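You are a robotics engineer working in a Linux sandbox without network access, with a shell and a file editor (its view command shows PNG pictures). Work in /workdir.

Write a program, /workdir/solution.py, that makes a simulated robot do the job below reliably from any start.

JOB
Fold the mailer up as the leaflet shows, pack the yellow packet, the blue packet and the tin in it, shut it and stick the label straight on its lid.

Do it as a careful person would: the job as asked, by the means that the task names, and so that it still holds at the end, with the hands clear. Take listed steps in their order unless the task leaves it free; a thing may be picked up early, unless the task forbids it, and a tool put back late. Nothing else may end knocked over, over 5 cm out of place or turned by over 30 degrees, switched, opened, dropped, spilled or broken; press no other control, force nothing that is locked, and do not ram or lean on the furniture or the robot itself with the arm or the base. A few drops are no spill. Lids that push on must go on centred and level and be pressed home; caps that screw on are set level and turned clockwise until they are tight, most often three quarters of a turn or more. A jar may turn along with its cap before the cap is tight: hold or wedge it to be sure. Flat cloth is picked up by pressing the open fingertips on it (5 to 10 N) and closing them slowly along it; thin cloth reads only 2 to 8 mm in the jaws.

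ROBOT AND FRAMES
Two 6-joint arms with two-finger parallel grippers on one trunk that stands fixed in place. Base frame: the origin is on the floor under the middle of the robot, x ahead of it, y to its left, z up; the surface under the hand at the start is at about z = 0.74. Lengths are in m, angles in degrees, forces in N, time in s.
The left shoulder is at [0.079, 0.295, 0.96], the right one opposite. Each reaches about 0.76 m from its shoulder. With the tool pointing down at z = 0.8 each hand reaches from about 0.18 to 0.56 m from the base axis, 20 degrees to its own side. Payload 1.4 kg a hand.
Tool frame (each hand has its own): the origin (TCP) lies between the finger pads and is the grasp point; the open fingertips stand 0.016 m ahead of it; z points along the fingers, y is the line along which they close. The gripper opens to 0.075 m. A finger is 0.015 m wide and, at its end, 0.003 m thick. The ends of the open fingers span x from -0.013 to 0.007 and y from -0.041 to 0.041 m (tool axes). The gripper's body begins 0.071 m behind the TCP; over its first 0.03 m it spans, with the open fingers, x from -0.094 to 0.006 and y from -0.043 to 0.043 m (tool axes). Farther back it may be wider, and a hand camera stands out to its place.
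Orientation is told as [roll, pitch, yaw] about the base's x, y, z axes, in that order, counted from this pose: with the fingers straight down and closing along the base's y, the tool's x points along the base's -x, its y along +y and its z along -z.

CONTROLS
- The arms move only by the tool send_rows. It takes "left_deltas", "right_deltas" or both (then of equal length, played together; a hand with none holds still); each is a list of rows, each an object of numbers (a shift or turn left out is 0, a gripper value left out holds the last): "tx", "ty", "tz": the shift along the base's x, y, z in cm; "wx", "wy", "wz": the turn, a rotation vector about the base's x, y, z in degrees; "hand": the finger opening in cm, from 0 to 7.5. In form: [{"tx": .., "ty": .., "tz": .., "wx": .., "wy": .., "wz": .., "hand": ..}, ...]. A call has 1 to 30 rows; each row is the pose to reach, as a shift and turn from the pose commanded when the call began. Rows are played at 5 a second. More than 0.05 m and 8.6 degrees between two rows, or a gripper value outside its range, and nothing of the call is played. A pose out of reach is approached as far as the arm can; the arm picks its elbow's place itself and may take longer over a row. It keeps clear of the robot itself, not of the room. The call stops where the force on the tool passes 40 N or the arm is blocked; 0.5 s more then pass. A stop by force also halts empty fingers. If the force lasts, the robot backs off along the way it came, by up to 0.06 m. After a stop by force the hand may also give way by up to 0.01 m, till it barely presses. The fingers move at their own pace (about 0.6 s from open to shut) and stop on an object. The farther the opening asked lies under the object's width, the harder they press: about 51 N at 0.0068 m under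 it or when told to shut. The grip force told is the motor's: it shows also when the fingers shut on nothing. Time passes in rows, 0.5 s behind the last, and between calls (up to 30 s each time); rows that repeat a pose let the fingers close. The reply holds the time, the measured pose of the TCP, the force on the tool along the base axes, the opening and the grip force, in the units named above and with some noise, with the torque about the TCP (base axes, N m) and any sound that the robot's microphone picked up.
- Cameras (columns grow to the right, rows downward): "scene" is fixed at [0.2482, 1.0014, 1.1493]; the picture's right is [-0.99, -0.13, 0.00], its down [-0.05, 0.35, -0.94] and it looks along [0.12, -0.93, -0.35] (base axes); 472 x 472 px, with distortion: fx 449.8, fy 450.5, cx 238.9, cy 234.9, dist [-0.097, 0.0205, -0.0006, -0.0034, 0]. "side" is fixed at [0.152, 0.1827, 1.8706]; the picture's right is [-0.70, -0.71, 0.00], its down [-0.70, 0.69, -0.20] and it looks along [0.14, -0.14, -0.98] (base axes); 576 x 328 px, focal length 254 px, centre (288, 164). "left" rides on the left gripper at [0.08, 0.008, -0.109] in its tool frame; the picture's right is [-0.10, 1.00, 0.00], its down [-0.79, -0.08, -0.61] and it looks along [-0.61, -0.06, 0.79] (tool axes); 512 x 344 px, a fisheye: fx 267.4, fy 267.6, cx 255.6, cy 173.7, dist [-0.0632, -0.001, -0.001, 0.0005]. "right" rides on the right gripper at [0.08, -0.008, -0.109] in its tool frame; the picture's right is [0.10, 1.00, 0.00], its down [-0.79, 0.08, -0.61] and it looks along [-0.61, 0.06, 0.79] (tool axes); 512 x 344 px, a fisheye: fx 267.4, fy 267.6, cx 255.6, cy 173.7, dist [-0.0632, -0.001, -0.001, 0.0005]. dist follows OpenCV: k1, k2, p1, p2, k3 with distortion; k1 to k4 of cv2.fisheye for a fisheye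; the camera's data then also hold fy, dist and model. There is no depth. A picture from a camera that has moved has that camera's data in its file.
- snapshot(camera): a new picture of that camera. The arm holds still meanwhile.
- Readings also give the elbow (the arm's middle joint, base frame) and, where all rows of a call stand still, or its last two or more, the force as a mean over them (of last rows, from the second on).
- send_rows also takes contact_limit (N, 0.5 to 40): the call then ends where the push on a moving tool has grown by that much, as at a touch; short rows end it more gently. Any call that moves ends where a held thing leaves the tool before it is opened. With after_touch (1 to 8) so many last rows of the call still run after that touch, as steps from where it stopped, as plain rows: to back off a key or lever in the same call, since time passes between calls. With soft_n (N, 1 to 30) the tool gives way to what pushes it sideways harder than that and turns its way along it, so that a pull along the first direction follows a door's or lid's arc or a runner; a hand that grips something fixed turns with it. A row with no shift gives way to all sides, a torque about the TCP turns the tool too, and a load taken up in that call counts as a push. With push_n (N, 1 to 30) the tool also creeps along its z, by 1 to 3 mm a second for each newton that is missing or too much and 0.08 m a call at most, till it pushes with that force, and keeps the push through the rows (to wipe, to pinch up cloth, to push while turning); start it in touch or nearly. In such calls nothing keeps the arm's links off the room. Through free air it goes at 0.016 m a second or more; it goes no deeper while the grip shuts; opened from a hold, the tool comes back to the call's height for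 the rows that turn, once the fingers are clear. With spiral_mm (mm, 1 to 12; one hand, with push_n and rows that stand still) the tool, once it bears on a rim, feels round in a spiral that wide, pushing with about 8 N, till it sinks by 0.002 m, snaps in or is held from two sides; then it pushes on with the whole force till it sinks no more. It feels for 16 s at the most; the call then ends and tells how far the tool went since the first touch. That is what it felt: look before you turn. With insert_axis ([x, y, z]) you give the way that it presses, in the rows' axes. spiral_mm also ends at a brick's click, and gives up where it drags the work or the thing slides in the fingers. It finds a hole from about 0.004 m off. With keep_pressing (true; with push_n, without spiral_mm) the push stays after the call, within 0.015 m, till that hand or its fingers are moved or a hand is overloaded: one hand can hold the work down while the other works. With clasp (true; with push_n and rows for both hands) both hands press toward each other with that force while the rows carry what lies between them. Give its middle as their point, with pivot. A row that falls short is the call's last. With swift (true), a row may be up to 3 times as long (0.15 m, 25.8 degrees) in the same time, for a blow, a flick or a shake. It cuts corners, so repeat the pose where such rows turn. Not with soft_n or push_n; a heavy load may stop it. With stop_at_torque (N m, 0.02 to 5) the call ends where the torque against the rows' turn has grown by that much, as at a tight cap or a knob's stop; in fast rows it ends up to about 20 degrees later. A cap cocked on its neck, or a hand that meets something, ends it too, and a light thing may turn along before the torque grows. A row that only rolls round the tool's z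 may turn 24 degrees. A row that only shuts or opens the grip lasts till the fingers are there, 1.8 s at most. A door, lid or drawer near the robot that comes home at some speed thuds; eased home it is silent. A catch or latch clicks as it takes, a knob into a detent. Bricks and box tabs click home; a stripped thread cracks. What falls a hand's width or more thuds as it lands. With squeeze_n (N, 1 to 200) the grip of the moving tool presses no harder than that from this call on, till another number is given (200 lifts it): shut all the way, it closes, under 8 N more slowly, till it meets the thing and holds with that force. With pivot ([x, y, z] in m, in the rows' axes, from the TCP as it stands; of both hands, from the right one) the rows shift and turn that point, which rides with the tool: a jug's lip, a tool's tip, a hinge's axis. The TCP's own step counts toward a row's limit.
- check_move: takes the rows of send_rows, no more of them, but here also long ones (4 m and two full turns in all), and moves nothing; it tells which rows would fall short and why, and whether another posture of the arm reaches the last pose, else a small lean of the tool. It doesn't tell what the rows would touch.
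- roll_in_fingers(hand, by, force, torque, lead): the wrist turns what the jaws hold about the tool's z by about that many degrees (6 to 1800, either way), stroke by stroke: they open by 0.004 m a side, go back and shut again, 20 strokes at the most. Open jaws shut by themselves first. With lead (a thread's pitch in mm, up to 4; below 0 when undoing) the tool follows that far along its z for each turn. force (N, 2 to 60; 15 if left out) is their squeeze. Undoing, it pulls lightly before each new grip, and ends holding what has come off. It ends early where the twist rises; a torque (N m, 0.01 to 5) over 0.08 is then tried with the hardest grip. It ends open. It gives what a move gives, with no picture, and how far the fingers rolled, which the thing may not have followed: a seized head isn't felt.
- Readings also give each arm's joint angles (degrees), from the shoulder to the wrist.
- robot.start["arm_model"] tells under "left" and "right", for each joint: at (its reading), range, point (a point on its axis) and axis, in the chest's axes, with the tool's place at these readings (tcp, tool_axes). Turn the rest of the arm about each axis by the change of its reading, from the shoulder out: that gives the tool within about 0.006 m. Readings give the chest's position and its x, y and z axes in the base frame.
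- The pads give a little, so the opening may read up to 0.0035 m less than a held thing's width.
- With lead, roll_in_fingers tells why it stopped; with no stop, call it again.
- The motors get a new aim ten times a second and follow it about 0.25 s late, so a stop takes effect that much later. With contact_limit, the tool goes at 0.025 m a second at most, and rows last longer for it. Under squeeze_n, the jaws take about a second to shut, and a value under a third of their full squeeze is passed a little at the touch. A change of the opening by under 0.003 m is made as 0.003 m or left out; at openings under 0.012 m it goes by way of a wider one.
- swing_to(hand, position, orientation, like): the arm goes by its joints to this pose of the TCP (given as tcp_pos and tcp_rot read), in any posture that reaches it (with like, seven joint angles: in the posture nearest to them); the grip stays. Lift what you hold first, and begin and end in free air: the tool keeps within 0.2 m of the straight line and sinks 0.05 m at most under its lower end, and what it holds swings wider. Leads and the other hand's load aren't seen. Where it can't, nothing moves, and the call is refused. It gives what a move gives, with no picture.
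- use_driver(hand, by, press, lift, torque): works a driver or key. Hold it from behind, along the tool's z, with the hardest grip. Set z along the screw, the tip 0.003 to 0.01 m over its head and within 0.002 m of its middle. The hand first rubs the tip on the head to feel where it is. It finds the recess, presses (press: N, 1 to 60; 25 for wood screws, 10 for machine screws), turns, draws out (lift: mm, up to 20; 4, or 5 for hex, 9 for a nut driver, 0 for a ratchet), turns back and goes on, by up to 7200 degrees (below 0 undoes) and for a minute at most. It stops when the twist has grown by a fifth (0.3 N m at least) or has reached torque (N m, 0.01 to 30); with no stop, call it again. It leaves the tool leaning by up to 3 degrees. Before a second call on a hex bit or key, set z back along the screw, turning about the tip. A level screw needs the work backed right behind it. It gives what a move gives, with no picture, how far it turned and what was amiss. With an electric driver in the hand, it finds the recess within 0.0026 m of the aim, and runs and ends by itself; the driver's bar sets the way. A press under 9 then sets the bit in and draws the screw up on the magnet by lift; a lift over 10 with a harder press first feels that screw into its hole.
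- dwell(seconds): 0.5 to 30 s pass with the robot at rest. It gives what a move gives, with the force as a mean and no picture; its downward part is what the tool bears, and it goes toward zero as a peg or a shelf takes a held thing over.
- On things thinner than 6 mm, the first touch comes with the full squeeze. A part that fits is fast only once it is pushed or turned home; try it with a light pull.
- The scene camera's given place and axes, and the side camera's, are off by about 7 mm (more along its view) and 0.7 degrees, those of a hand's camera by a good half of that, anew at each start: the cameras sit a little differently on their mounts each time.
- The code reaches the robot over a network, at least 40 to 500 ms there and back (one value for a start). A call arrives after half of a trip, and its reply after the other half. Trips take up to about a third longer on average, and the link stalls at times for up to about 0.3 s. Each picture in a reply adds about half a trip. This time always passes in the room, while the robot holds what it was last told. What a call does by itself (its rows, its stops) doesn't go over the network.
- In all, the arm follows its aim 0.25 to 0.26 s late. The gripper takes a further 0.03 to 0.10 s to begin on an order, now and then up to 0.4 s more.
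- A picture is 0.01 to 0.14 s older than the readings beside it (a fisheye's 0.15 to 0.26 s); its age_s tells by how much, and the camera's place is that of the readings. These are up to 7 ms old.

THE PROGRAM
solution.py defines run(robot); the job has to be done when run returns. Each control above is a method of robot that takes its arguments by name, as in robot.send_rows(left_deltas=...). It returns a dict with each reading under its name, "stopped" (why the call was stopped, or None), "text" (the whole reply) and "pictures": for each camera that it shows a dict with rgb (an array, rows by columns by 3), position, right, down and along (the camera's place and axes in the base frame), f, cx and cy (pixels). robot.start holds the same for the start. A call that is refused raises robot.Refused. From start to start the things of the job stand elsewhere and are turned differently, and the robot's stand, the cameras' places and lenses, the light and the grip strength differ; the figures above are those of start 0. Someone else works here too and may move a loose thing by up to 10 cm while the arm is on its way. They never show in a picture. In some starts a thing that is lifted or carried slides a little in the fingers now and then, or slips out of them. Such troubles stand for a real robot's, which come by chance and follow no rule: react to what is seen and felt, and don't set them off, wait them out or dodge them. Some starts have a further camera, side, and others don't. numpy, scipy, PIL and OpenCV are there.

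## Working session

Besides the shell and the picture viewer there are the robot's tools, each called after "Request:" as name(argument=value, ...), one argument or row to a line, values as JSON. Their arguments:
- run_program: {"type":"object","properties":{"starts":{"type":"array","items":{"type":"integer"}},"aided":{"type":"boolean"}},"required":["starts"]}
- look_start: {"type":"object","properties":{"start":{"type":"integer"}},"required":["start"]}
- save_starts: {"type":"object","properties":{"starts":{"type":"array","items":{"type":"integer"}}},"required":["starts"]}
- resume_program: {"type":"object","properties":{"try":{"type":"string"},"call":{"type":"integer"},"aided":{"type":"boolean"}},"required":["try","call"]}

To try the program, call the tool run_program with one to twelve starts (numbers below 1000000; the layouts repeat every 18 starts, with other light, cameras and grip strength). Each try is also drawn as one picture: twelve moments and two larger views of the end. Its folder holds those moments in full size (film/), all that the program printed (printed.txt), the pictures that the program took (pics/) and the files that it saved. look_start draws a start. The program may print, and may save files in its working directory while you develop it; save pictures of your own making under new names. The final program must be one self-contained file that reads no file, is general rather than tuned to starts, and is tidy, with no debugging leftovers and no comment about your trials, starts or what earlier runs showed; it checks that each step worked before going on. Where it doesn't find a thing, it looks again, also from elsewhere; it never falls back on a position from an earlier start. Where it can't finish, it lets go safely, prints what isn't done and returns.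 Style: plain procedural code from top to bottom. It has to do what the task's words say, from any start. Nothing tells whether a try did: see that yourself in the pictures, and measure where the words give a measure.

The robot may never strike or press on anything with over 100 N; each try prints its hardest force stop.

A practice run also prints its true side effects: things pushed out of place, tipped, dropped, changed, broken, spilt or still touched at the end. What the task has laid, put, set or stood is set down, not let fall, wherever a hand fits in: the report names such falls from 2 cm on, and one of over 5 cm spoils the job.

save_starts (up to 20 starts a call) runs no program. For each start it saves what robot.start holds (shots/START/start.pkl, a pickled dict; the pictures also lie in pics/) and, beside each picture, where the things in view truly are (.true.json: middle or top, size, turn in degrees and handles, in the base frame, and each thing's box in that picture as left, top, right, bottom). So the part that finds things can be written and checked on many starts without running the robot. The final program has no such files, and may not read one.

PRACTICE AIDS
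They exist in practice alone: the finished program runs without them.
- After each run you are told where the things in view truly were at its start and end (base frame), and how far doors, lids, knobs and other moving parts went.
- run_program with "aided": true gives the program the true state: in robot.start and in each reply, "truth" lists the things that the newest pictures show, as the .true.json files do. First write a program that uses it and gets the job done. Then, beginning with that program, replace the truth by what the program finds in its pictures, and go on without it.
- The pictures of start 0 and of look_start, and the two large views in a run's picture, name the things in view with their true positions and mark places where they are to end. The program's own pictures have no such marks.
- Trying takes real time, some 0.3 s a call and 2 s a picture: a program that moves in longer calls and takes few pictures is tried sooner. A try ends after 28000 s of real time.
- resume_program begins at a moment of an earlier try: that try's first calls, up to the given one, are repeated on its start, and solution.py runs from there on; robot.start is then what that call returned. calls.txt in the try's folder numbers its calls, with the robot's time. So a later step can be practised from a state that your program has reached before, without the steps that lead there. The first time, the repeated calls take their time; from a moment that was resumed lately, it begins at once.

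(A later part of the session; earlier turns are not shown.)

```bash
cd /workdir && cat src/a_base.py src/c_model.py
```

```text
"""Fold a roll-end mailer, pack it, shut it and label it with two arms."""
import cv2
import numpy as np
from scipy.ndimage import map_coordinates
from scipy.optimize import least_squares
from scipy.spatial.transform import Rotation

HANDS = ("left", "right")
SIDE = {"left": -1, "right": 1}
OTHER = {"left": "right", "right": "left"}
TABLE = 0.74
UP = np.array([0.0, 0.0, 1.0])
OPEN = 75
S = {}  # everything that the program knows about the robot and the scene


class Failed(Exception):
    """A step could not be done."""


# ---------------------------------------------------------------- geometry

def sind(a):
    return np.sin(np.radians(a))


def cosd(a):
    return np.cos(np.radians(a))


def wrap(a):
    return (a + 180) % 360 - 180


def unit(v):
    v = np.asarray(v, float)
    return v / np.linalg.norm(v)


def cross(a, b):
    return np.array([a[1] * b[2] - a[2] * b[1], a[2] * b[0] - a[0] * b[2], a[0] * b[1] - a[1] * b[0]])


def rot(v):
    return cv2.Rodrigues(np.asarray(v, float))[0]


def rotvec(R):
    return Rotation.from_matrix(R).as_rotvec()


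def turn(axis, degrees):
    return rot(np.asarray(axis, float) * np.radians(degrees))


def pose(R=np.eye(3), p=(0, 0, 0)):
    T = np.eye(4)
    T[:3, :3], T[:3, 3] = R, p
    return T


def inv(T):
    return pose(T[:3, :3].T, -T[:3, :3].T @ T[:3, 3])


def apply(T, P):
    return np.asarray(P, float) @ T[:3, :3].T + T[:3, 3]


def nudge(x):
    return pose(rot(x[:3]), x[3:6])


def shifted(T, d):
    return pose(T[:3, :3], T[:3, 3] + d)


def on_table(x, y, yaw):
    return pose(turn(UP, yaw), (x, y, TABLE))


def flat(T):
    return np.array([T[0, 3], T[1, 3], np.degrees(np.arctan2(T[1, 0], T[0, 0]))])


def axes(z, x):
    """The rotation whose third axis is z and whose first lies nearest to x."""
    z = unit(z)
    x = unit(np.asarray(x, float) - z * (np.asarray(x, float) @ z))
    return np.stack([x, cross(z, x), z], 1)


def lean(heading, tilt, roll=0):
    """A tool that points down, tilted toward the heading; unrolled, its camera is on the underside."""
    return turn(UP, heading) @ turn((0, 1, 0), -tilt) @ np.diag([-1.0, 1, -1]) @ turn(UP, roll)


def tool(point, R, tip=(0, 0, 16)):
    """The pose with rotation R that has a point of the tool at the given point (both in mm)."""
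    return pose(R, (np.asarray(point, float) - R @ tip) / 1000)


def between(A, B, s):
    return pose(rot(rotvec(B[:3, :3] @ A[:3, :3].T) * s) @ A[:3, :3], A[:3, 3] + (B[:3, 3] - A[:3, 3]) * s)


def gap(A, B):
    """Distance (m) and angle (degrees) between two poses."""
    c = (np.trace(B[:3, :3] @ A[:3, :3].T) - 1) / 2
    return np.linalg.norm(B[:3, 3] - A[:3, 3]), np.degrees(np.arccos(np.clip(c, -1, 1)))


# ---------------------------------------------------------------- arm kinematics

LIMITS = np.radians([[-148, 173], [-88, 118], [2, 175], [-88, 88], [2, 178], [-118, 118]])
UPPER, FORE, WRIST, BEND = 0.264, 0.2522, 0.074, np.radians(-13.76)
TCP = np.array([0.044, 0, 0.1663])


def shoulder(hand):
    return np.array([0.06, -0.3 * SIDE[hand], 0.96])


def chain(hand, q):
    """Shoulder, elbow, wrist and hand joint, the axis of the last but one joint, and the tool's pose."""
    sg = SIDE[hand]
    out = np.array([np.cos(q[0]), sg * np.sin(q[0]), 0])
    lean = np.array([q[1], q[1] + q[2] + BEND, q[1] + q[2] + q[3], q[1] + q[2] + q[3] - np.pi / 2])
    d = np.outer(np.sin(lean), out) + np.outer(np.cos(lean), UP)
    points = shoulder(hand) + np.cumsum([0.02 * out, UPPER * d[0], FORE * d[1], WRIST * d[2]], 0)
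    R = rot(-sg * d[3] * (q[4] - np.pi / 2)) @ np.stack([-d[3], cross(UP, out), d[2]], 1) @ rot(UP * sg * q[5])
    return points, d[3], pose(R, points[3] + R @ TCP)


def fk(hand, q):
    return chain(hand, q)[2]


def jacobian(hand, q, point):
    """Rows: how each joint moves a point that rides with the tool (first three) and turns the tool."""
    points, swing, T = chain(hand, q)
    sg = SIDE[hand]
    level = np.array([-sg * np.sin(q[0]), np.cos(q[0]), 0])
    spins = np.array([sg * UP, level, level, level, -sg * swing, sg * T[:3, 2]])
    return np.c_[np.cross(spins, point - np.vstack([shoulder(hand), points, points[3]])), spins]


def ik(hand, T):
    """Joint angles for a tool pose, and the degrees left to the nearest limit."""
    sg, R = SIDE[hand], T[:3, :3]
    w = T[:3, 3] - R @ TCP - shoulder(hand)
    heading = np.arctan2(w[1], w[0])
    out = np.array([np.cos(heading), np.sin(heading), 0])
    left = cross(UP, out)
    lean = np.arctan2(R[:, 2] @ out, R[2, 2]) % (2 * np.pi)
    u = np.sin(lean) * out + np.cos(lean) * UP
    a = np.sin(lean) * UP - np.cos(lean) * out
    swing = np.arctan2(R[:, 2] @ left, R[:, 2] @ u)
    roll = np.arctan2(R[:, 0] @ (np.cos(swing) * left - np.sin(swing) * u), -R[:, 0] @ a)
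    w = w - WRIST * u - 0.02 * out
    c = (w @ w - UPPER ** 2 - FORE ** 2) / (2 * UPPER * FORE)
    knee = np.arccos(np.clip(c, -1, 1))
    first = np.arctan2(w @ out, w[2]) - np.arctan2(FORE * np.sin(knee), UPPER + FORE * np.cos(knee))
    q = np.array([sg * heading, first, knee - BEND, lean - first - knee + BEND, np.pi / 2 - sg * swing, sg * roll])
    stretch = knee - 0.3 if c < 1 else 0.7 - c
    return q, np.degrees(min((q - LIMITS[:, 0]).min(), (LIMITS[:, 1] - q).min(), stretch))


# ---------------------------------------------------------------- moving

STIFFNESS = np.array([80.0, 80, 80, 10, 10, 10])  # N m per radian
LAG = np.radians([0.2, 0.33, 0.25, 0.25, 0.28, 0.18])  # by which friction keeps each joint behind its aim


def read_pose(hand):
    reply = S["reply"]
    R = Rotation.from_euler("xyz", reply[hand + "_tcp_rot"], degrees=True).as_matrix()
    return pose(R @ np.diag([-1.0, 1, -1]), reply[hand + "_tcp_pos"])


def true_pose(hand, T=None):
    """The tool's pose with the calibrated joint offsets taken into account."""
    return fk(hand, ik(hand, read_pose(hand) if T is None else T)[0] + S["offset"][hand])


def spare(hand, T):
    q, margin = ik(hand, T)
    q = q - S["offset"][hand]
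    return min(margin + 3, np.degrees(min((q - LIMITS[:, 0]).min(), (LIMITS[:, 1] - q).min())))


def force(hand):
    return np.array(S["reply"].get(hand + "_mean force", S["reply"][hand + "_ft_force"]))


def width(hand):
    return S["reply"][hand + "_grip_width"] * 1000


def start_up(robot):
    S.clear()
    S.update(robot=robot, reply=robot.start, white={})
    S["offset"] = {h: np.zeros(6) for h in HANDS}
    S["mount"] = {h: np.zeros(6) for h in HANDS}
    S["slack"] = {h: np.zeros(6) for h in HANDS}
    S["push"] = {h: np.zeros(3) for h in HANDS}
    S["tip"] = {h: np.array([0, 0, 0.016]) for h in HANDS}
    S["grip"] = {h: OPEN for h in HANDS}
    S["sent"] = {h: read_pose(h) for h in HANDS}
    S["aim"] = dict(S["sent"])
    for name, picture in robot.start["pictures"].items():
        S["white"][name] = white_point(picture["rgb"])


def send(commands, options):
    """Play commanded poses and finger openings as rows. False if the robot stopped or fell short."""
    calls = {}
    for hand, poses in commands.items():
        base, rows = S["sent"][hand], []
        for T, opening in poses:
            values = [*((T[:3, 3] - base[:3, 3]) * 100), *np.degrees(rotvec(T[:3, :3] @ base[:3, :3].T)), opening / 10]
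            rows.append(dict(zip(("tx", "ty", "tz", "wx", "wy", "wz", "hand"), map(float, values))))
        calls[hand + "_deltas"] = rows
    reply = S["reply"] = S["robot"].send_rows(**calls, **options)
    done = True
    for hand in HANDS:
        if hand in commands:
            S["sent"][hand] = commands[hand][-1][0]
        if reply["stopped"] or any(key.startswith(hand + " hand out of reach") for key in reply):
            print("#DBG stop", hand, reply["stopped"], [v for k, v in reply.items() if "out of reach" in k])
            S["sent"][hand], S["aim"][hand], S["push"][hand], done = read_pose(hand), true_pose(hand), np.zeros(3), False
    return done


def command(hand, T, push):
    """The pose to ask for so that the tool comes to T and presses there with the force `push`."""
    q = ik(hand, T)[0]
    bend = jacobian(hand, q, apply(T, S["tip"][hand]))[:, :3] @ push / STIFFNESS
    return fk(hand, q - S["offset"][hand] + LAG * S["slack"][hand] + bend)


def move(paths, grips=None, step=0.035, twist=7.0, rest=2, **options):
    """Lead the hands side by side through their waypoints: a true tool pose, or (pose, force to press with[, opening])."""
    S["grip"].update(grips or {})
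    rows = {hand: [(S["aim"][hand], S["push"][hand], S["grip"][hand])] for hand in paths}
    for i in range(max(map(len, paths.values()))):
        legs, count = {}, 1
        for hand, path in paths.items():
            end = path[min(i, len(path) - 1)]
            end = end if isinstance(end, tuple) else (end, np.zeros(3))
            A, f, v, B, g, w = legs[hand] = (*rows[hand][-1], *end, rows[hand][-1][2])[:6]
            d, a = gap(A, B)
            far, round_ = gap(command(hand, A, f), command(hand, B, g))
            count = max(count, int(np.ceil(max(d / step, a / twist, far / 0.04, round_ / 7.2, np.linalg.norm(g - f) / 3) - 1e-3)))
        for hand, (A, f, v, B, g, w) in legs.items():
            rows[hand] += [(between(A, B, s), f + (g - f) * s, v + (w - v) * s) for s in np.arange(1, count + 1) / count]
    commands = {}
    for hand, poses in rows.items():
        before, commands[hand] = ik(hand, poses[0][0])[0], []
        for T, push, opening in poses[1:]:
            q = ik(hand, T)[0]
            if spare(hand, T) < 0:  #DBG
                print("#DBG limit", hand, np.round(np.degrees(q)))
            S["slack"][hand] = np.clip(S["slack"][hand] + (q - before) / (0.5 * LAG), -1, 1)
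            commands[hand].append((command(hand, T, push), opening))
            before = q
        commands[hand] += commands[hand][-1:] * rest
        S["aim"][hand], S["push"][hand], S["grip"][hand] = poses[-1]
    for i in range(0, len(commands[hand]), 30):
        if not send({h: c[i:i + 30] for h, c in commands.items()}, options):
            return False
    return True


def go(hand, path, grip=None, **options):
    path = path if isinstance(path, list) else [path]
    return move({hand: path}, None if grip is None else {hand: grip}, **options)


def joint_path(hand, A, B):
    """Poses on the way from A to B when all joints turn evenly."""
    a, b = ik(hand, A)[0], ik(hand, B)[0]
    count = int(np.degrees(abs(b - a).max()) / 5) + 1
    return [fk(hand, a + (b - a) * (i + 1) / count) for i in range(count)]


# ---------------------------------------------------------------- cameras

def nominal_mount(hand):
    sg = SIDE[hand]
    return pose(axes((-0.609, 0.0597 * sg, 0.791), (0.0975 * sg, 0.9952, 0)), (0.08, -0.008 * sg, -0.1093))


def white_point(rgb):
    pixels = rgb[::3, ::3].reshape(-1, 3).astype(float) + 1
    tint = pixels / pixels.mean(1, keepdims=True)
    grey = (np.ptp(tint, axis=1) < 0.25) & (pixels.mean(1) > 70)
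    return np.median(tint[grey], 0) if grey.sum() > 100 else np.ones(3)


def view_of(name, picture):
    """A picture with its colours balanced and its camera's best known pose."""
    view = dict(picture, name=name)
    view["pose"] = pose(axes(picture["along"], picture["right"]), picture["position"])
    if name in HANDS:
        view["joints"] = ik(name, view["pose"] @ inv(nominal_mount(name)))[0]
        view["pose"] = camera_pose(name, view["joints"], S["offset"][name], S["mount"][name])
    colour = cv2.GaussianBlur(picture["rgb"].astype(np.float32), (0, 0), 0.7) / S["white"][name].astype(np.float32)
    view["light"] = colour.mean(2)
    view["tint"] = colour / (view["light"][..., None] + 6)
    red, green, blue = view["tint"].transpose(2, 0, 1)
    view["pink"] = red - green - 2.5 * np.maximum(green - blue - 0.08, 0)
    return view


def camera_pose(hand, q, offset, mount):
    return fk(hand, q + offset) @ nominal_mount(hand) @ nudge(mount)


def look(name):
    return view_of(name, S["robot"].snapshot(camera=name)["pictures"][name])


def project(view, P, T=None):
    """Pixels of base-frame points; T stands in for the camera's pose."""
    T = view["pose"] if T is None else T
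    x, y, z = np.moveaxis((np.asarray(P) - T[:3, 3]) @ T[:3, :3], -1, 0)
    if view.get("model") == "fisheye":
        r = np.hypot(x, y) + 1e-12
        t = np.minimum(np.arctan2(r, z), 1.7)
        scale = t * np.polyval([*view["dist"][::-1], 1], t * t) / r
        u, v = x * scale, y * scale
    else:
        u, v = np.clip(x / np.maximum(z, 1e-6), -1.5, 1.5), np.clip(y / np.maximum(z, 1e-6), -1.5, 1.5)
        if "dist" in view:
            k1, k2, p1, p2, k3 = view["dist"]
            r2 = u * u + v * v
            scale = np.polyval([k3, k2, k1, 1], r2)
            u, v = u * scale + 2 * p1 * u * v + p2 * (r2 + 2 * u * u), v * scale + p1 * (r2 + 2 * v * v) + 2 * p2 * u * v
    return np.stack([view["f"] * u + view["cx"], view.get("fy", view["f"]) * v + view["cy"]], -1)


def sample(image, pixels, outside=0.0):
    return map_coordinates(image, [pixels[..., 1], pixels[..., 0]], order=1, cval=outside)


# ---------------------------------------------------------------- the mailer's panels

def both_ways(half):
    return half + [(-x, y) for x, y in half[::-1]]


def mailer_panels():
    """name: (parent, hinge's distance from the middle, way out from the hinge, outline), in mm on the flat blank."""
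    panels = {
        "base": (None, 0, (0, 0), both_ways([(90.7, -54), (90.7, 54)])),
        "front": ("base", 54, (0, -1), both_ways([(10, -126), (87.3, -126), (87.3, -54)])),
        "back": ("base", 54, (0, 1), both_ways([(87.3, 54), (87.3, 127)])),
        "lid": ("back", 127, (0, 1), both_ways([(79.3, 127), (79.3, 231.6)])),
        "tuck": ("lid", 231.6, (0, 1), both_ways([(75, 231.6), (75, 278), (72, 287), (65, 294.5), (55, 297.5)]))}
    ear = [(87.3, 56), (137.5, 56), (137.5, 108), (113, 123), (87.3, 124)]
    sided = {
        "front ear": ("front", 87.3, [(x, -y) for x, y in ear[::-1]]),
        "back ear": ("back", 87.3, ear),
        "wing": ("lid", 79.3, [(79.3, 128), (95, 133), (110, 141), (125, 153), (138, 166), (143.5, 175), (143.5, 202), (79.3, 224)]),
        "outer": ("base", 90.7, [(90.7, -55.5), (164, -55.5), (164, 55.5), (90.7, 55.5)]),
        "top": ("outer", 164, [(164, -52), (170.5, -51), (170.5, 51), (164, 52)]),
        "inner": ("top", 170.5, [(170.5, -51), (241.5, -48), (241.5, -37), (244, -36), (244, -19), (241.5, -18), (241.5, 18),
                                 (244, 19), (244, 36), (241.5, 37), (241.5, 48), (170.5, 51)])}
    for hand, sg in SIDE.items():
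        for name, (parent, hinge, outline) in sided.items():
            parent = parent if parent in panels else f"{hand} {parent}"
            panels[f"{hand} {name}"] = (parent, hinge, (sg, 0), [(sg * x, y) for x, y in outline[::sg]])
    return panels


PANELS = mailer_panels()


def folded(angles):
    """For each panel, the pose that takes it from the flat blank to where these hinge angles put it."""
    frames = {None: np.eye(4)}
    for name, (parent, hinge, out, _) in PANELS.items():
        R = turn((out[1], -out[0], 0), angles.get(name, 0))
        point = np.array([out[0] * hinge / 1000, out[1] * hinge / 1000, CARD / 2])
        frames[name] = frames[parent] @ pose(R, point - R @ point)
    return frames
```

```bash
cd /workdir && cat src/d_fold.py src/dbg.py exp.py
```

```text
# ---------------------------------------------------------------- fingertip work in the mailer's frame (mm)

TIP = np.array([0, 0, 16.0])


def at(point, R, tip=TIP):
    return S["box"] @ tool(point, R, tip)


def pushing(x, y, z):
    return S["box"][:3, :3] @ np.array([x, y, z], float)


def use_tip(hand, tip=TIP):
    S["tip"][hand] = np.array(tip) / 1000


def tip_place(hand):
    return apply(inv(S["box"]) @ true_pose(hand), S["tip"][hand]) * 1000


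def travel(hand, T, grip=None, **options):
    return go(hand, joint_path(hand, S["aim"][hand], T), grip, **options)


def press(hand, x, y, R, load, z=4.0):
    """Set the shut fingertips down from above and press with the given force."""
    use_tip(hand)
    go(hand, at((x, y, z + 7), R), 0, step=0.02, rest=0)
    return go(hand, [at((x, y, z), R), (at((x, y, z), R), pushing(*load))], step=0.003)


def let_up(hand, height=20):
    T = S["aim"][hand]
    return go(hand, [T, shifted(T, UP * height / 1000)], step=0.02, rest=0)


def scoop(hand, x, y, heading, sg):
    """Get the rear finger under a flat edge: lift it by friction, then swing the fingertip's other corner under it."""
    corner = np.array([-7, -20 * sg, 16.0])
    ahead = np.array([cosd(heading), sind(heading), 0])
    edge = np.array([x, y, 0.0])
    use_tip(hand, corner)

    def place(forward, z, yaw, tilt, swing, push=0, down=0):
        R = lean(heading + sg * yaw, tilt, 90 * sg) @ turn((0, 1, 0), -swing)
        return at(edge + ahead * forward + UP * z, R, corner), pushing(*(ahead * push - UP * down))

    for yaw, tilt, push in ((9, 16, 3.5), (6, 12, 4.2), (13, 20, 3.5), (9, 10, 3.2)):
        level = (yaw, tilt, -5 - yaw * tilt / 57)
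        travel(hand, place(-6, 30, *level)[0], 40, rest=0)
        go(hand, place(-6, 8, *level), step=0.02, rest=0)
        go(hand, [place(-6, 0, *level), place(-6, 0, *level, down=1.5)], step=0.003)
        edge[2] = tip_place(hand)[2]
        go(hand, place(0, 0, *level, push, 1.5), step=0.003)
        edge += ahead * ((tip_place(hand) - edge) @ ahead)
        go(hand, [place(0, 0, *level, push), place(0, 12, *level, push)], step=0.006)
        go(hand, place(0, 12, yaw, tilt, 22, push), twist=4)
        sh(hand, "swung")  #DBG
        if (tip_place(hand) - edge) @ ahead < 5:
            go(hand, [place(0, 12, 0, 30, 22, push), place(4, 12, 0, 50, 22, 2), place(18, 14, 0, 50, 20)], step=0.006, rest=0)
            return
        go(hand, [place(-8, 16, yaw, tilt, 0), place(-8, 30, yaw, tilt, 0)], rest=0)
    raise Failed("no finger got under the card")


def arc(hinge, out, radius, angles, R, tip=TIP, push=0.0):
    """Waypoints that take a fingertip round a level hinge, pressing the way it goes."""
    hinge, out = np.array(hinge, float), np.array([*out, 0.0])
    return [(at(hinge + radius * (out * cosd(a) + UP * sind(a)), R, tip), pushing(*(push * (UP * cosd(a) - out * sind(a)))))
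            for a in angles]


def draw_back(hand, distance):
    """Along the tool's own axis."""
    T = S["aim"][hand]
    return go(hand, [T, shifted(T, -T[:3, 2] * distance / 1000)], rest=0)


def fold_front():
    x, hinge, out = -28, (-28, -54, 1.4), (0, -1)
    hold = lean(-70, 35, -90)
    travel("left", at((x, 150, 60), hold), 0, rest=0)
    press("left", x, 150, hold, (0, -1, -11))
    scoop("right", x, -126, 90, 1)
    R, pad = lean(90, 55, 90), (0, -20, 16)
    use_tip("right", pad)
    go("right", at((x, -105, 10), R, pad), step=0.006)
    let_up("left", 30)
    go("left", at((x, 5, 32), hold), rest=0)
    go("left", at((x, 5, 14), hold), step=0.008, rest=0)
    move({"left": [at((x, 5, 4), hold), (at((x, 5, 4), hold), pushing(0, -1.5, -12))],
          "right": [(at((x, -105, 10), R, pad), pushing(0, 0.5, 2))]}, step=0.003, rest=0)
    sh("right", "held")  #DBG
    go("right", arc(hinge, out, 52, range(30, 91, 15), R, pad, 3), step=0.012)
    sh("right", "up")  #DBG
    go("right", arc(hinge, out, 52, [70, 50, 35], R, pad), step=0.02, rest=0)
    draw_back("right", 45)
    let_up("left", 12)
    press("left", x, 42, hold, (0, -1, -10))
    sync()  #DBG
    use_tip("right")
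    x, hinge = -10, (-10, -54, 1.4)
    go("right", [at((x, -135, 18), R), at((x, -110, 15), R)], 0, step=0.015, rest=0)
    R = lean(90, 48, 90)
    go("right", arc(hinge, out, 52, [30, 50], R) + arc(hinge, out, 52, range(70, 151, 20), R, push=2.5), step=0.015, rest=0)
    go("right", (S["aim"]["right"], pushing(0, 1.5, -6.5)))
    sh("right", "over")  #DBG
    let_up("left", 90)
    sh("right", "done")  #DBG


def fold_back():
    x, hinge, out = 0, (0, 54, 1.4), (0, 1)
    travel("left", at((x, 304, 90), lean(-90, 20, -90)), 40, rest=0)
    scoop("left", x, 297.5, -90, -1)
    R, pad = lean(-77, 52, -90), (0, 20, 16)
    use_tip("left", pad)
    go("left", arc(hinge, out, 220, range(12, 113, 10), R, pad, 0.7), step=0.03)
    sh("left", "up")  #DBG
    go("left", arc(hinge, out, 220, [97, 82, 67], R, pad) + arc(hinge, out, 275, [60], R, pad))
    sh("left", "off")  #DBG
    sync()  #DBG
    use_tip("left")
    R = lean(-80, 60, -90)
    go("left", [at((x, 270, 180), R), at((x, 240, 70), R), at((x, 170, 28), R)], 0, rest=0)
    go("left", at((x, 105, 26), R), step=0.02)
    sh("left", "behind")  #DBG
    pin = [(S["aim"]["right"], S["push"]["right"])]
    for a, push, y, z, tilt, load in ((55, 0, 0, 0, 0, 0), (75, 1, 0, 0, 0, 0), (95, 2.5, 0, 0, 0, 0), (110, 2.5, -13, 28, 58, (2, -4)), (125, 2.5, -16, 27, 62, (2, -3)),
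                                  (132, 2.5, -45, 27, 62, (1.5, -1)), (140, 3, -58, 22, 64, (0.5, 0)), (146, 8, -63, 20, 64, (0, 0))):
        T = arc(hinge, out, 55, [a], lean(-80, np.interp(a, [50, 110], [60, 42]), -90))[0][0]
        dip = np.interp(a, [55, 140, 146], [-20, 68, 85])
        pin = [(at((-10, y, z), lean(90, tilt, 90)), pushing(0, *load))] if tilt else pin
        move({"left": [(T, pushing(0, -push * cosd(dip), -push * sind(dip)))], "right": pin}, step=0.012)
    sh("left", "over")  #DBG
    S["reply"] = S["robot"].dwell(seconds=10)
    sh("left", "over")  #DBG
    R = lean(-80, 45, -90)
    go("left", arc(hinge, out, 58, [140, 120, 100, 80, 60], R), step=0.015, rest=0)
    draw_back("left", 60)
    draw_back("right", 40)
    sh("left", "done")  #DBG


def hold_front(hand):
    """Take the front wall by its faces, leaning away from the other side."""
    sg = SIDE[hand]
    grasp = at((45 * sg, -56, 52), lean(90 + 90 * sg, 38), (0, 0, 0))
    use_tip(hand)
    travel(hand, shifted(grasp, UP * 0.06 - grasp[:3, 2] * 0.02), 45, rest=0)
    go(hand, grasp, step=0.02)
    go(hand, grasp, 0)
    S["aim"][hand] = true_pose(hand)
    sh(hand, "grasp")  #DBG


def carry(hand, places):
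    """Lead the held mailer through the given poses."""
    grasp = inv(S["box"]) @ S["aim"][hand]
    path, before = [], S["box"]
    for place in places:
        path += [(between(before, place, s) @ grasp, -2 * UP) for s in np.linspace(0, 1, int(gap(before, place)[1] / 15) + 2)[1:]]
        before = place
    S["box"] = before
    return go(hand, path, step=0.02, twist=5)


def fold_ears(hand):
    sg = SIDE[hand]
    use_tip(hand)
    for end, first, last in ((-1, (-45, 35), (-5, 60)), (1, (0, 51), (-30, 62))):
        def place(angle, radius=40, push=0):
            z = np.interp(angle, [0, 80, 136], [22, 30, 15])
            heading, tilt = (np.interp(angle, [-22, 140], pair) for pair in zip(first, last))
            point = (sg * (87.3 + radius * cosd(angle)), end * (57 - radius * sind(angle)), z)
            return at(point, lean(90 + sg * (90 + heading), tilt, 85 * sg)), pushing(-sg * push * sind(angle), -end * push * cosd(angle), 0)

        start = place(-25, radius=42)[0]
        travel(hand, shifted(start, pushing(0.05 * sg, 0, 0.05)), 0, rest=0)
        go(hand, [shifted(start, pushing(0.03 * sg, 0, 0.005)), start], step=0.02, rest=0)
        go(hand, [place(a, push=1.5) for a in (0, 30, 60, 90)], step=0.012)
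        sh(hand, "ear")  #DBG
        go(hand, [place(a, push=1.2) for a in (115, 136)], step=0.012, rest=10)
        sh(hand, "ear")  #DBG
        go(hand, [place(a) for a in (115, 90)] + [shifted(place(90)[0], pushing(0.07 * sg, 0, 0.02))], step=0.02, rest=0)
    sh(hand, "ears")  #DBG


def fold_side(hand):
    sg, holder, y = SIDE[hand], OTHER[hand], -22

    def facing(tilt, back=0):
        return turn((1, 0, 0), back) @ lean(90 + 90 * sg, tilt, 90 * sg)

    level, R = S["box"], facing(52)
    use_tip(hand)
    travel(hand, at((sg * 262, y, 60), R), 0, rest=0)
    pivot = pose(p=(-0.0907 * sg, 0, 0))
    carry(holder, [level @ pivot @ pose(turn((0, 1, 0), -10 * sg)) @ inv(pivot)])
    sh(holder, "tilted")  #DBG
    tilted, S["box"] = S["box"], level
    go(hand, [at((sg * 262, y, 16), R), at((sg * 225, y, 16), R)], step=0.02)
    S["box"] = tilted
    carry(holder, [level])
    sh(hand, "under")  #DBG
    hinge, out = (sg * 90.7, y, 1.4), (sg, 0)
    go(hand, arc(hinge, out, 130, [20, 35], R, push=1), step=0.02)
    sh(hand, "raised")  #DBG
    go(hand, arc(hinge, out, 128, [50, 65], R, push=1) + arc(hinge, out, 126, [80, 94], facing(45), push=1), step=0.02)
    sh(hand, "raised")  #DBG
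    for angle, tilt, back, opening, radius in ((12, 42, 4, 55, 50), (50, 26, 9, 55, 48), (90, 8, 14, 56, 48), (115, 2, 14, 50, 45), (140, 0, 14, 36, 42), (180, 0, 14, 9, 40)):
        tip = (0, sg * opening / 2, 16)
        point = (sg * (86 - radius * sind(angle) - 3 * (angle > 100)), y, 77 + radius * cosd(angle))
        go(hand, (at(point, facing(tilt, back), tip), pushing(-sg * cosd(min(angle, 90)), 0, -1.5 * sind(angle)), opening), step=0.012, twist=5)
        sh(hand, "roll %d" % angle)  #DBG
    go(hand, S["aim"][hand], 0)
    sh(hand, "pinch")  #DBG


import pickle
np.set_printoptions(precision=4, suppress=True, linewidth=200)
def angles(t=None):
    t=t or S['reply'].get('truth') or []
    m=[x for x in t if x['name']=='mailer']
    return ' '.join(f"{''.join(w[0] for w in x['name'].split()[1:]) if x['name']!='mailer lid' else 'lid'}={x['now']:.0f}" for x in t if abs(x.get('now',0))>2.5)+(" |%.0f %.0f %.0f %.0f t%.0f"%(*np.array(m[0]['centre'])*1000,m[0]['yaw'],m[0]['tilt']) if m else '')
def sh(h,tag=''):
    pt=S['tip'][h]*1000
    f=lambda T:apply(inv(S['box'])@T,np.array(pt)/1000)*1000
    j=lambda v,n=0:','.join('%.*f'%(n,x) for x in v)
    print(tag,h[0],'t%.0f'%S['reply']['clock'],j(f(true_pose(h))),'e',j(f(true_pose(h))-f(S['aim'][h])),'F',j(force(h)@S['box'][:3,:3]),'w%.1f'%width(h),angles())
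def dump():
    print('STATE',repr({k:{h:np.round(S[k][h],6).tolist() for h in HANDS} for k in ('offset','mount','slack','sent','aim')}|{'box':np.round(S['box'],6).tolist()}))
import base64, zlib
class Counter:
    def __init__(s,r,n=0): s.r=r; s.n=n; s.start=r.start; s.Refused=r.Refused
    def __getattr__(s,k):
        f=getattr(s.r,k)
        def g(**kw):
            s.n+=1; o=f(**kw)
            for l in o.get('text','').splitlines():
                if any(w in l.lower() for w in ('sound','click','hear','thud','microph')): print('!!',l[:150])
            if 'truth' in o: S['truth']=o['truth']
            return o
        return g
def checkpoint(name):
    st={k:v for k,v in S.items() if k not in ('robot',)}; st['calls']=S['robot'].n
    st['reply']={k:v for k,v in S['reply'].items() if k!='pictures'}
    pickle.dump(st,open(f'ck_{name}.pkl','wb')); print('CK',name,S['robot'].n)
def restore(robot):
    S.clear(); S.update(pickle.loads(zlib.decompress(base64.b64decode(CKPT)))); S['robot']=Counter(robot,S['calls'])
    S.setdefault('grip',{h:float(np.clip(round(width(h)),0,75)) for h in HANDS}); S.setdefault('push',{h:np.zeros(3) for h in HANDS}); S.setdefault('tip',{h:np.array([0,0,.016]) for h in HANDS})

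def FB(*f): return S['box'][:3,:3]@np.array(f,float)
def tip(h): return apply(inv(S['box'])@true_pose(h),S['tip'][h])*1000
def tbox():
    m=[x for x in S['truth'] if x['name']=='mailer']
    return on_table(*m[0]['centre'][:2],m[0]['yaw']) if m else None
def sync():
    if 'tcorr' not in S: S['tcorr']=S['box']@inv(tbox())
    if tbox() is not None: S['box']=S['tcorr']@tbox()
def ang(n): return [x['now'] for x in S['truth'] if x['name']=='mailer '+n]
def fest(h):
    """force at the tip from the joints' deflection, box frame"""
    q=ik(h,read_pose(h))[0]; qc=ik(h,S['sent'][h])[0]; J=jacobian(h,q,apply(read_pose(h),S['tip'][h]))[:,:3]
    w=1/(LAG*STIFFNESS); return np.linalg.lstsq(J*w[:,None],(qc-q)*STIFFNESS*w,rcond=None)[0]@S['box'][:3,:3]
def both(paths,grips=None,**o): return move({h:joint_path(h,S['aim'][h],T) for h,T in paths.items()},grips,**o)
def A(): return angles().split('|')[0]
def cen(n):
    r=[x['centre'] for x in S['truth'] if x['name']=='mailer '+n]
    return np.array(r[0]) if r else np.full(3,np.nan)
def run(robot):
    restore(robot); robot=S['robot']; S['grip']['left']=0
    fold_back(); sync(); checkpoint('back')
    go('right',shifted(S['aim']['right'],UP*0.08),rest=0); travel('right',parked('right'),rest=0)
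    go('left',[shifted(S['aim']['left'],pushing(-.15,0.03,0.05)),at((-170,60,170),lean(-20,38)),at((-110,-56,150),lean(0,38))],rest=0)
    hold_front('left')
    carry('left',[on_table(.405,.05,-20),on_table(.405,.05,-82),on_table(.405,.16,-82)]); sh('left','carried'); sync()
    checkpoint('held')
    fold_ears('right'); sync(); checkpoint('ears')
    fold_side('right'); checkpoint('pinch')
    go('right',S['aim']['right'],14); sh('right','14'); go('right',S['aim']['right'],30); draw_back('right',70); look('right'); sh('right','end'); checkpoint('side')
```

```bash
cd /workdir && cat src/b_blank.py tools/build.py tools/dry.py; cat runs/037_start5/printed.txt; ls runs/037_start5 runs/037_start5/film
```

```text
# ---------------------------------------------------------------- the flat blank

CARD = 0.0027
HALF_OUTLINE = [
    (10, -126), (87.3, -126), (87.3, -124), (113, -123), (137.5, -108), (137.5, -55.5), (164, -55.5), (164, -52),
    (170.5, -51), (241.5, -48), (241.5, -37), (244, -36), (244, -19), (241.5, -18), (241.5, 18), (244, 19), (244, 36),
    (241.5, 37), (241.5, 48), (170.5, 51), (164, 52), (164, 55.5), (137.5, 55.5), (137.5, 108), (113, 123), (87.3, 124),
    (82, 128), (95, 133), (110, 141), (125, 153), (138, 166), (143.5, 175), (143.5, 202), (80, 224), (79.3, 231),
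    (75, 232), (75, 278), (72, 287), (65, 294.5), (55, 297.5)]
OUTLINE = np.array(HALF_OUTLINE + [(-x, y) for x, y in HALF_OUTLINE[::-1]]) / 1000
CELL = 0.005
GRID = np.stack(np.meshgrid(np.arange(-0.15, 1.05, CELL), np.arange(-0.75, 0.8, CELL), [TABLE], indexing="ij"), -1)[:, :, 0]


def along_edges(polygon, spacing):
    """Points along an anticlockwise polygon, with the direction of the edge at each."""
    points, directions = [], []
    for a, b in zip(polygon, np.roll(polygon, -1, 0)):
        count = int(np.linalg.norm(b - a) / spacing)
        points += [a + (b - a) * (i + 0.5) / count for i in range(count)]
        directions += [unit(b - a)] * count
    return np.array(points), np.array(directions)


def pink_evidence(view):
    """The table from above: +1 where it shows pink, -1 where it shows something else, 0 where it is hidden."""
    pixels = project(view, GRID)
    seen = sample(view["light"], pixels) > 0.5 * np.percentile(view["light"], 70)
    return (np.clip((sample(view["pink"], pixels) - 0.17) * 12, -1, 1) * seen).astype(np.float32)


def search_blank(views):
    """The blank's rough pose, and the share of it that the pictures show pink."""
    evidence = np.clip(sum(map(pink_evidence, views)), -1, 1)
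    half, best = 66, (-np.inf, None)
    for yaw in range(0, 360, 4):
        shape = np.zeros((2 * half + 1,) * 2, np.float32)
        corners = OUTLINE @ turn(UP, yaw)[:2, :2].T / CELL + half
        cv2.fillPoly(shape, [np.round(corners[:, ::-1] * 16).astype(np.int32)], 1, shift=4)
        rim = cv2.dilate(shape, np.ones((9, 9))) - shape
        scores = cv2.matchTemplate(evidence, shape - 0.7 * rim, cv2.TM_CCORR)
        i, j = np.unravel_index(scores.argmax(), scores.shape)
        if scores[i, j] > best[0]:
            share = (shape * (evidence[i:i + 2 * half + 1, j:j + 2 * half + 1] > 0)).sum() / shape.sum()
            best = (scores[i, j], on_table(*GRID[i + half, j + half, :2], yaw), share)
    return best[1:]


def pink_edges(view, pixels, normals, reach):
    """How far along each normal the picture turns from pink to plain, and whether it does."""
    steps = np.arange(-reach - 3, reach + 3.1, 0.5)
    probe = pixels[:, None] + normals[:, None] * steps[:, None]
    pink, light = sample(view["pink"], probe, np.nan), sample(view["light"], probe)
    drop = np.nan_to_num(pink[:, 4:-8] - pink[:, 8:-4])
    drop *= (light[:, 12:] > 0.7 * light[:, :-12]) & (pink[:, :-12] > 0.2) & (pink[:, 12:] < 0.17) & (light[:, :-12] > 35)
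    rows, j = np.arange(len(drop)), np.clip(drop.argmax(1), 1, drop.shape[1] - 2)
    before, peak, after = drop[rows, j - 1], drop[rows, j], drop[rows, j + 1]
    fine = np.clip(0.5 * (before - after) / np.minimum(before - 2 * peak + after, -1e-6), -1, 1)
    return steps[6:-6][j] + 0.5 * fine, peak > 0.08


def image_normals(view, points, tangents, outward, T=None):
    pixels = project(view, points, T)
    t = project(view, points + tangents * 1e-3, T) - pixels
    normals = t[:, ::-1] * [1, -1] / (np.linalg.norm(t, axis=1, keepdims=True) + 1e-9)
    flip = ((project(view, points + outward * 1e-3, T) - pixels) * normals).sum(1) < 0
    normals[flip] *= -1
    return pixels, normals


def fit_blank(view, blank):
    """The camera's pose in the blank's frame from the outline, with its weight matrix; None if it does not fit."""
    points, tangents = along_edges(OUTLINE, 0.004)
    keep = (abs(points[:, 0]) > 0.011) | (points[:, 1] > 0)
    points = np.c_[points, np.full(len(points), CARD / 2)][keep]
    tangents = np.c_[tangents, np.zeros(len(tangents))][keep]
    T = inv(blank) @ view["pose"]
    for reach in (24, 16, 10, 6, 4, 3):
        pixels, normals = image_normals(view, points, tangents, np.cross(tangents, UP), T)
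        offsets, good = pink_edges(view, pixels, normals, reach)
        if good.sum() < 100:
            return None
        target = (pixels + normals * offsets[:, None])[good]

        def misfit(x):
            errors = ((project(view, points[good], T @ nudge(x)) - target) * normals[good]).sum(1)
            return np.r_[errors, x[3:] * 50]

        fit = least_squares(misfit, np.zeros(6), loss="soft_l1", f_scale=reach / 6, x_scale=0.01, max_nfev=8)
        T = T @ nudge(fit.x)
    if np.median(abs(fit.fun)) > 0.55:
        return None
    spread = np.linalg.inv(fit.jac.T @ fit.jac) * 1.0 ** 2 + np.diag([0.002] * 3 + [0.0006] * 3) ** 2
    return T, np.linalg.cholesky(np.linalg.inv(spread)).T


# ---------------------------------------------------------------- calibration of the arms on the blank

def solve_calibration(shots, blanks):
    """Joint offsets, camera mounts and the blank's poses that explain all shots; returns the last shot's misfit."""
    prior = np.tile(np.r_[np.radians([1.5, 1.5, 1.5, 3, 2, 3]), np.radians([0.4] * 3), [0.004] * 3], 2)

    def misfit(x):
        errors = [x[:24] / prior]
        for hand, q, T, weight, index in shots:
            arm = x[12 * HANDS.index(hand):][:12]
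            D = inv(on_table(*x[24 + 3 * index:][:3]) @ T) @ camera_pose(hand, q, arm[:6], arm[6:])
            errors.append(weight @ np.r_[cv2.Rodrigues(D[:3, :3])[0].ravel(), D[:3, 3]])
        return np.concatenate(errors)

    start = np.concatenate([np.r_[S["offset"][h], S["mount"][h]] for h in HANDS] + [flat(b) for b in blanks])
    scale = np.r_[prior, [0.01, 0.01, 1] * len(blanks)]
    fit = least_squares(misfit, start, x_scale=scale, max_nfev=8)
    return fit.x, np.linalg.norm(fit.fun[-6:])


def keep_calibration(x, blanks):
    for i, hand in enumerate(HANDS):
        S["aim"][hand] = fk(hand, ik(hand, S["aim"][hand])[0] - S["offset"][hand] + x[12 * i:12 * i + 6])
        S["offset"][hand], S["mount"][hand] = x[12 * i:12 * i + 6], x[12 * i + 6:12 * i + 12]
    blanks[:] = [on_table(*b) for b in x[24:].reshape(-1, 3)]
    S["box"] = blanks[-1]


def parked(hand):
    return pose(axes((0.25, 0, -1), (-1, 0, 0)), (0.3, -0.42 * SIDE[hand], 0.98))


def calibration_poses(hand, count):
    """Varied, reachable poses in free air from which the hand's camera sees the blank."""
    rng = np.random.default_rng(1)
    middle = apply(S["box"], (0, 0.05, 0))
    out = unit((middle - shoulder(hand)) * [1, 1, 0])
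    found = []
    for _ in range(1500):
        z = turn(UP, rng.uniform(-100, 100)) @ out * np.tan(np.radians(rng.uniform(0, 50))) - UP
        R = axes(z, turn(UP, rng.uniform(-105, 105)) @ -out)
        sight = R @ unit((-0.4, 0, 0.9))
        if sight[2] > -0.6:
            continue
        camera = middle + sight * rng.uniform(0.22, 0.3) / sight[2] + np.r_[rng.uniform(-0.04, 0.04, 2), 0]
        T = pose(R, camera - R @ (0.08, 0, -0.109))
        q, margin = ik(hand, T)
        lowest = apply(T, [(0, 0.04, 0.016), (0, -0.04, 0.016), (-0.094, 0, -0.06), (0.1, 0, -0.11)])
        if margin > 12 and lowest[:, 2].min() > TABLE + 0.11 and 0.22 < lowest[:, 0].min() and lowest[:, 0].max() < 0.57:
            if (lowest[:, 1] * SIDE[hand]).max() < 0.2:
                found.append((q, T))
    if len(found) < count:
        raise Failed("no place to look at the blank from")
    joints = np.array([q for q, _ in found]) * [2, 1.5, 1, 1, 1, 0.7]
    chosen = [int(np.linalg.norm(joints - joints.mean(0), axis=1).argmin())]
    while len(chosen) < count:
        chosen.append(int(np.linalg.norm(joints[:, None] - joints[chosen], axis=2).min(1).argmax()))
    order = chosen[:1]
    while len(order) < count:
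        order.append(min(set(chosen) - set(order), key=lambda i: abs(joints[i] - joints[order[-1]]).max()))
    return [found[i][1] for i in order]


def glide(hand, T, grip=None):
    """Through free air, by the joints, never lower than the lower end."""
    floor = min(S["aim"][hand][2, 3], T[2, 3])
    path = [shifted(P, UP * max(0, floor - P[2, 3])) for P in joint_path(hand, S["aim"][hand], T)]
    return go(hand, path, grip, rest=4)


def calibrate():
    """Find the blank, and learn from pictures of it how far each arm's readings are off."""
    move({h: joint_path(h, S["aim"][h], parked(h)) for h in HANDS}, {h: OPEN for h in HANDS})
    S["box"], share = search_blank([look("scene"), look("left"), look("right")])
    if share < 0.4:
        S["box"] = on_table(0.42, 0, -90)
    shots, blanks = [], []
    for hand in HANDS:
        for T in calibration_poses(hand, 8):
            glide(hand, T)
            view = look(hand)
            guess = S["box"]
            fit = fit_blank(view, guess) if any(s[0] == hand for s in shots) else None
            if fit is None:
                guess = search_blank([view])[0]
                fit = fit_blank(view, guess)
            if fit is None:
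                print("#DBG no fit")
                continue
            blanks += [] if blanks else [guess]
            x, misfit = solve_calibration(shots + [(hand, view["joints"], *fit, len(blanks) - 1)], blanks)
            if misfit > 7:  # the blank has been moved
                blanks.append(on_table(*flat(view["pose"] @ inv(fit[0]))))
                x, misfit = solve_calibration(shots + [(hand, view["joints"], *fit, len(blanks) - 1)], blanks)
            shots.append((hand, view["joints"], *fit, len(blanks) - 1))
            keep_calibration(x, blanks)
            print("#DBG cal", hand, round(misfit, 1), len(blanks), np.round(np.degrees(S["offset"][hand]), 1), np.round(flat(S["box"]), 4))
        glide(hand, parked(hand))
        if sum(s[0] == hand for s in shots) < 5:
            raise Failed("the blank was not seen well enough")
#!/usr/bin/env python3
"""build.py [ckpt.pkl] : src/[a-z]_*.py + dbg + exp.py -> solution.py"""
import sys,glob,base64,zlib,pickle
s=''.join(open(f).read() for f in sorted(glob.glob('/workdir/src/?_*.py')))+open('/workdir/src/dbg.py').read()
if len(sys.argv)>1:
    b=open(sys.argv[1],'rb').read(); s+=f'\nCKPT={base64.b64encode(zlib.compress(b))!r}\n'; print('resume at call',pickle.loads(b)['calls'])
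s+='\n'+open('/workdir/exp.py').read()
open('/workdir/solution.py','w').write(s); compile(s,'solution.py','exec')
#!/usr/bin/env python3
"""dry.py : run solution.py (with embedded checkpoint) on a fake ideal robot; reports joint limits only"""
import sys,io,contextlib,os
os.chdir('/workdir/tmp')
g={}; exec(open('/workdir/solution.py').read(),g); S=g['S']; np=g['np']
class Fake:
    start={}; Refused=Exception
    def reply(s):
        r=dict(S['reply']); r['stopped']=None; r.setdefault('clock',0); r['text']=''; [r.setdefault(h+k,v) for h in g['HANDS'] for k,v in (('_ft_force',[0,0,0]),('_grip_width',0))]; S.setdefault('truth',[]); r={k:v for k,v in r.items() if 'out of reach' not in k}
        for h in g['HANDS']:
            q=g['ik'](h,S['aim'][h])[0]-S['offset'][h]; T=g['fk'](h,q)
            r[h+'_tcp_pos']=T[:3,3]; r[h+'_tcp_rot']=g['Rotation'].from_matrix(T[:3,:3]@np.diag([-1.,1,-1])).as_euler('xyz',degrees=True)
        return r
    def send_rows(s,**k):
        for h in g['HANDS']:
            if h+'_deltas' in k and 'hand' in k[h+'_deltas'][-1]: W[h]=k[h+'_deltas'][-1]['hand']*10
            low[h]=min(low[h],g['spare'](h,S['aim'][h]))
        return s.reply()
    def dwell(s,**k): return s.reply()
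W={h:1000*0.04 for h in g['HANDS']}
low={h:99 for h in g['HANDS']}
g['look']=lambda n:None; g['sync']=lambda:None; g['checkpoint']=lambda n:None
o=io.StringIO()
try:
    with contextlib.redirect_stdout(o): g['run'](Fake())
finally:
    L=o.getvalue().splitlines(); lim=[l for l in L if 'limit' in l]
    if len(sys.argv)>1: print('\n'.join(l for l in L if 'limit' not in l))
    print('limits:',len(lim),lim[:2],lim[-1:],{h:round(v) for h,v in low.items()})
swung l t195 1,300,13 e 1,0,0 F 1,4,-0 w40.3 fw=142 lfe=-11 rfe=-11 |399 2 741 7 t0
up l t203 -0,-29,206 e -0,-0,0 F -2,2,-0 w40.0 fw=141 tf=4 bw=106 lid=9 lfe=-11 rfe=-11 |399 3 741 7 t0
off l t206 -2,192,238 e -2,0,-1 F -0,-0,-1 w40.0 fw=142 lfe=-11 bw=46 rfe=-11 |399 4 741 7 t0
behind l t212 -0,104,24 e -0,-1,-2 F 0,-0,1 w0.0 fw=141 bw=46 lfe=-11 rfe=-11 |399 4 741 7 t0
over l t226 -0,15,33 e -0,6,0 F -1,3,10 w0.0 bw=138 fw=89 lbe=-5 rbe=-5 |401 -3 741 6 t0
over l t237 -0,14,32 e -0,6,-0 F -0,2,8 w0.0 bw=140 fw=88 lbe=-7 rbe=-7 |401 -3 741 6 t0
done l t243 -11,127,94 e -4,2,-0 F -0,-1,-0 w0.0 fw=84 bw=80 |400 -3 741 7 t0
CK back 92
grasp l t258 -33,-54,38 e 0,0,0 F -0,0,0 w2.1 fw=90 bw=78 |401 -4 741 7 t0
carried l t265 -35,-57,36 e -2,-3,-2 F 0,0,-1 w2.1 fw=90 bw=71 |400 162 742 -82 t0
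CK held 99
ear r t274 88,-20,25 e 1,-3,-2 F 2,-2,1 w0.0 rfe=87 fw=90 bw=71 |404 167 742 -80 t0
ear r t278 58,-25,15 e -1,4,0 F 1,1,1 w0.0 rfe=144 fw=90 bw=71 |403 167 742 -81 t0
ear r t289 86,15,25 e -2,-2,-2 F 0,2,-2 w0.0 rbe=91 rfe=80 fw=91 bw=78 |399 166 742 -81 t0
ear r t292 59,30,15 e 1,1,0 F 1,-1,1 w0.0 rbe=136 fw=90 rfe=80 bw=73 |399 166 742 -81 t0
ears r t294 159,17,43 e 2,-0,-4 F -1,-1,-1 w0.0 fw=90 rbe=75 rfe=80 bw=71 |399 166 742 -81 t0
CK ears 109
tilted l t300 -35,-52,37 e -4,-2,-1 F 3,-0,5 w2.1 fw=90 low=3 bw=71 rfe=80 lwt=4 |400 168 756 -81 t6
under r t304 227,-23,15 e 2,-1,-1 F 1,1,-0 w0.0 riw=7 fw=90 rwt=7 row=8 bw=71 rfe=80 |402 165 743 -81 t1
raised r t306 199,-21,73 e 2,1,-3 F 1,1,-2 w0.0 riw=11 fw=89 rwt=12 row=27 rfe=81 bw=71 rbe=75 |403 164 744 -81 t1
raised r t309 80,-24,128 e -2,-2,1 F 2,-3,1 w0.0 riw=8 fw=90 rwt=10 rfe=90 row=90 rbe=90 bw=70 |403 164 744 -81 t1
roll 12 r t310 94,-22,111 e -2,-1,4 F 0,1,1 w54.9 riw=12 fw=90 rwt=14 rfe=90 row=90 rbe=90 bw=70 |403 164 744 -81 t1
roll 50 r t312 74,-22,97 e -0,-2,1 F 2,-2,2 w54.8 riw=19 rwt=40 fw=90 rfe=90 row=90 rbe=91 bw=70 |403 164 744 -81 t1
roll 90 r t315 67,-22,80 e 1,-1,7 F 3,-3,3 w54.8 riw=27 rwt=61 fw=90 rfe=90 row=90 rbe=94 bw=70 |403 164 744 -81 t1
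roll 115 r t316 69,-21,76 e 1,0,19 F 4,-4,7 w50.0 riw=32 rwt=63 fw=90 rfe=90 row=90 rbe=94 bw=70 |403 164 743 -81 t1
roll 140 r t318 75,-19,75 e 1,3,30 F 2,-1,12 w36.0 rwt=64 riw=36 fw=90 rfe=90 row=90 rbe=94 bw=70 |403 164 743 -81 t1
roll 180 r t320 89,-17,75 e 1,5,38 F -0,0,12 w10.4 rwt=65 fw=90 riw=71 rfe=90 row=90 rbe=95 bw=70 |403 165 743 -81 t1
pinch r t321 88,-18,75 e 1,4,38 F 2,-2,13 w7.7 rwt=60 fw=90 rfe=90 riw=96 row=90 rbe=93 bw=70 |403 165 743 -80 t1
CK pinch 122
14 r t323 90,-18,78 e 2,4,41 F -1,1,2 w14.6 rwt=48 fw=90 riw=79 rfe=89 row=88 rbe=89 bw=70 |403 165 743 -81 t1
end r t327 89,-38,103 e 1,1,-2 F -1,2,-1 w29.5 fw=90 riw=57 rwt=38 rfe=87 row=62 rbe=77 bw=70 |403 164 743 -81 t1
CK side 126
runs/037_start5:
calls.txt
ck_back.pkl
ck_ears.pkl
ck_held.pkl
ck_pinch.pkl
ck_side.pkl
film
film.png
pics
printed.txt
solution.py

runs/037_start5/film:
00_120s.png
01_134s.png
02_144s.png
03_162s.png
04_172s.png
05_195s.png
06_206s.png
07_237s.png
08_252s.png
09_284s.png
10_300s.png
11_327s.png
```

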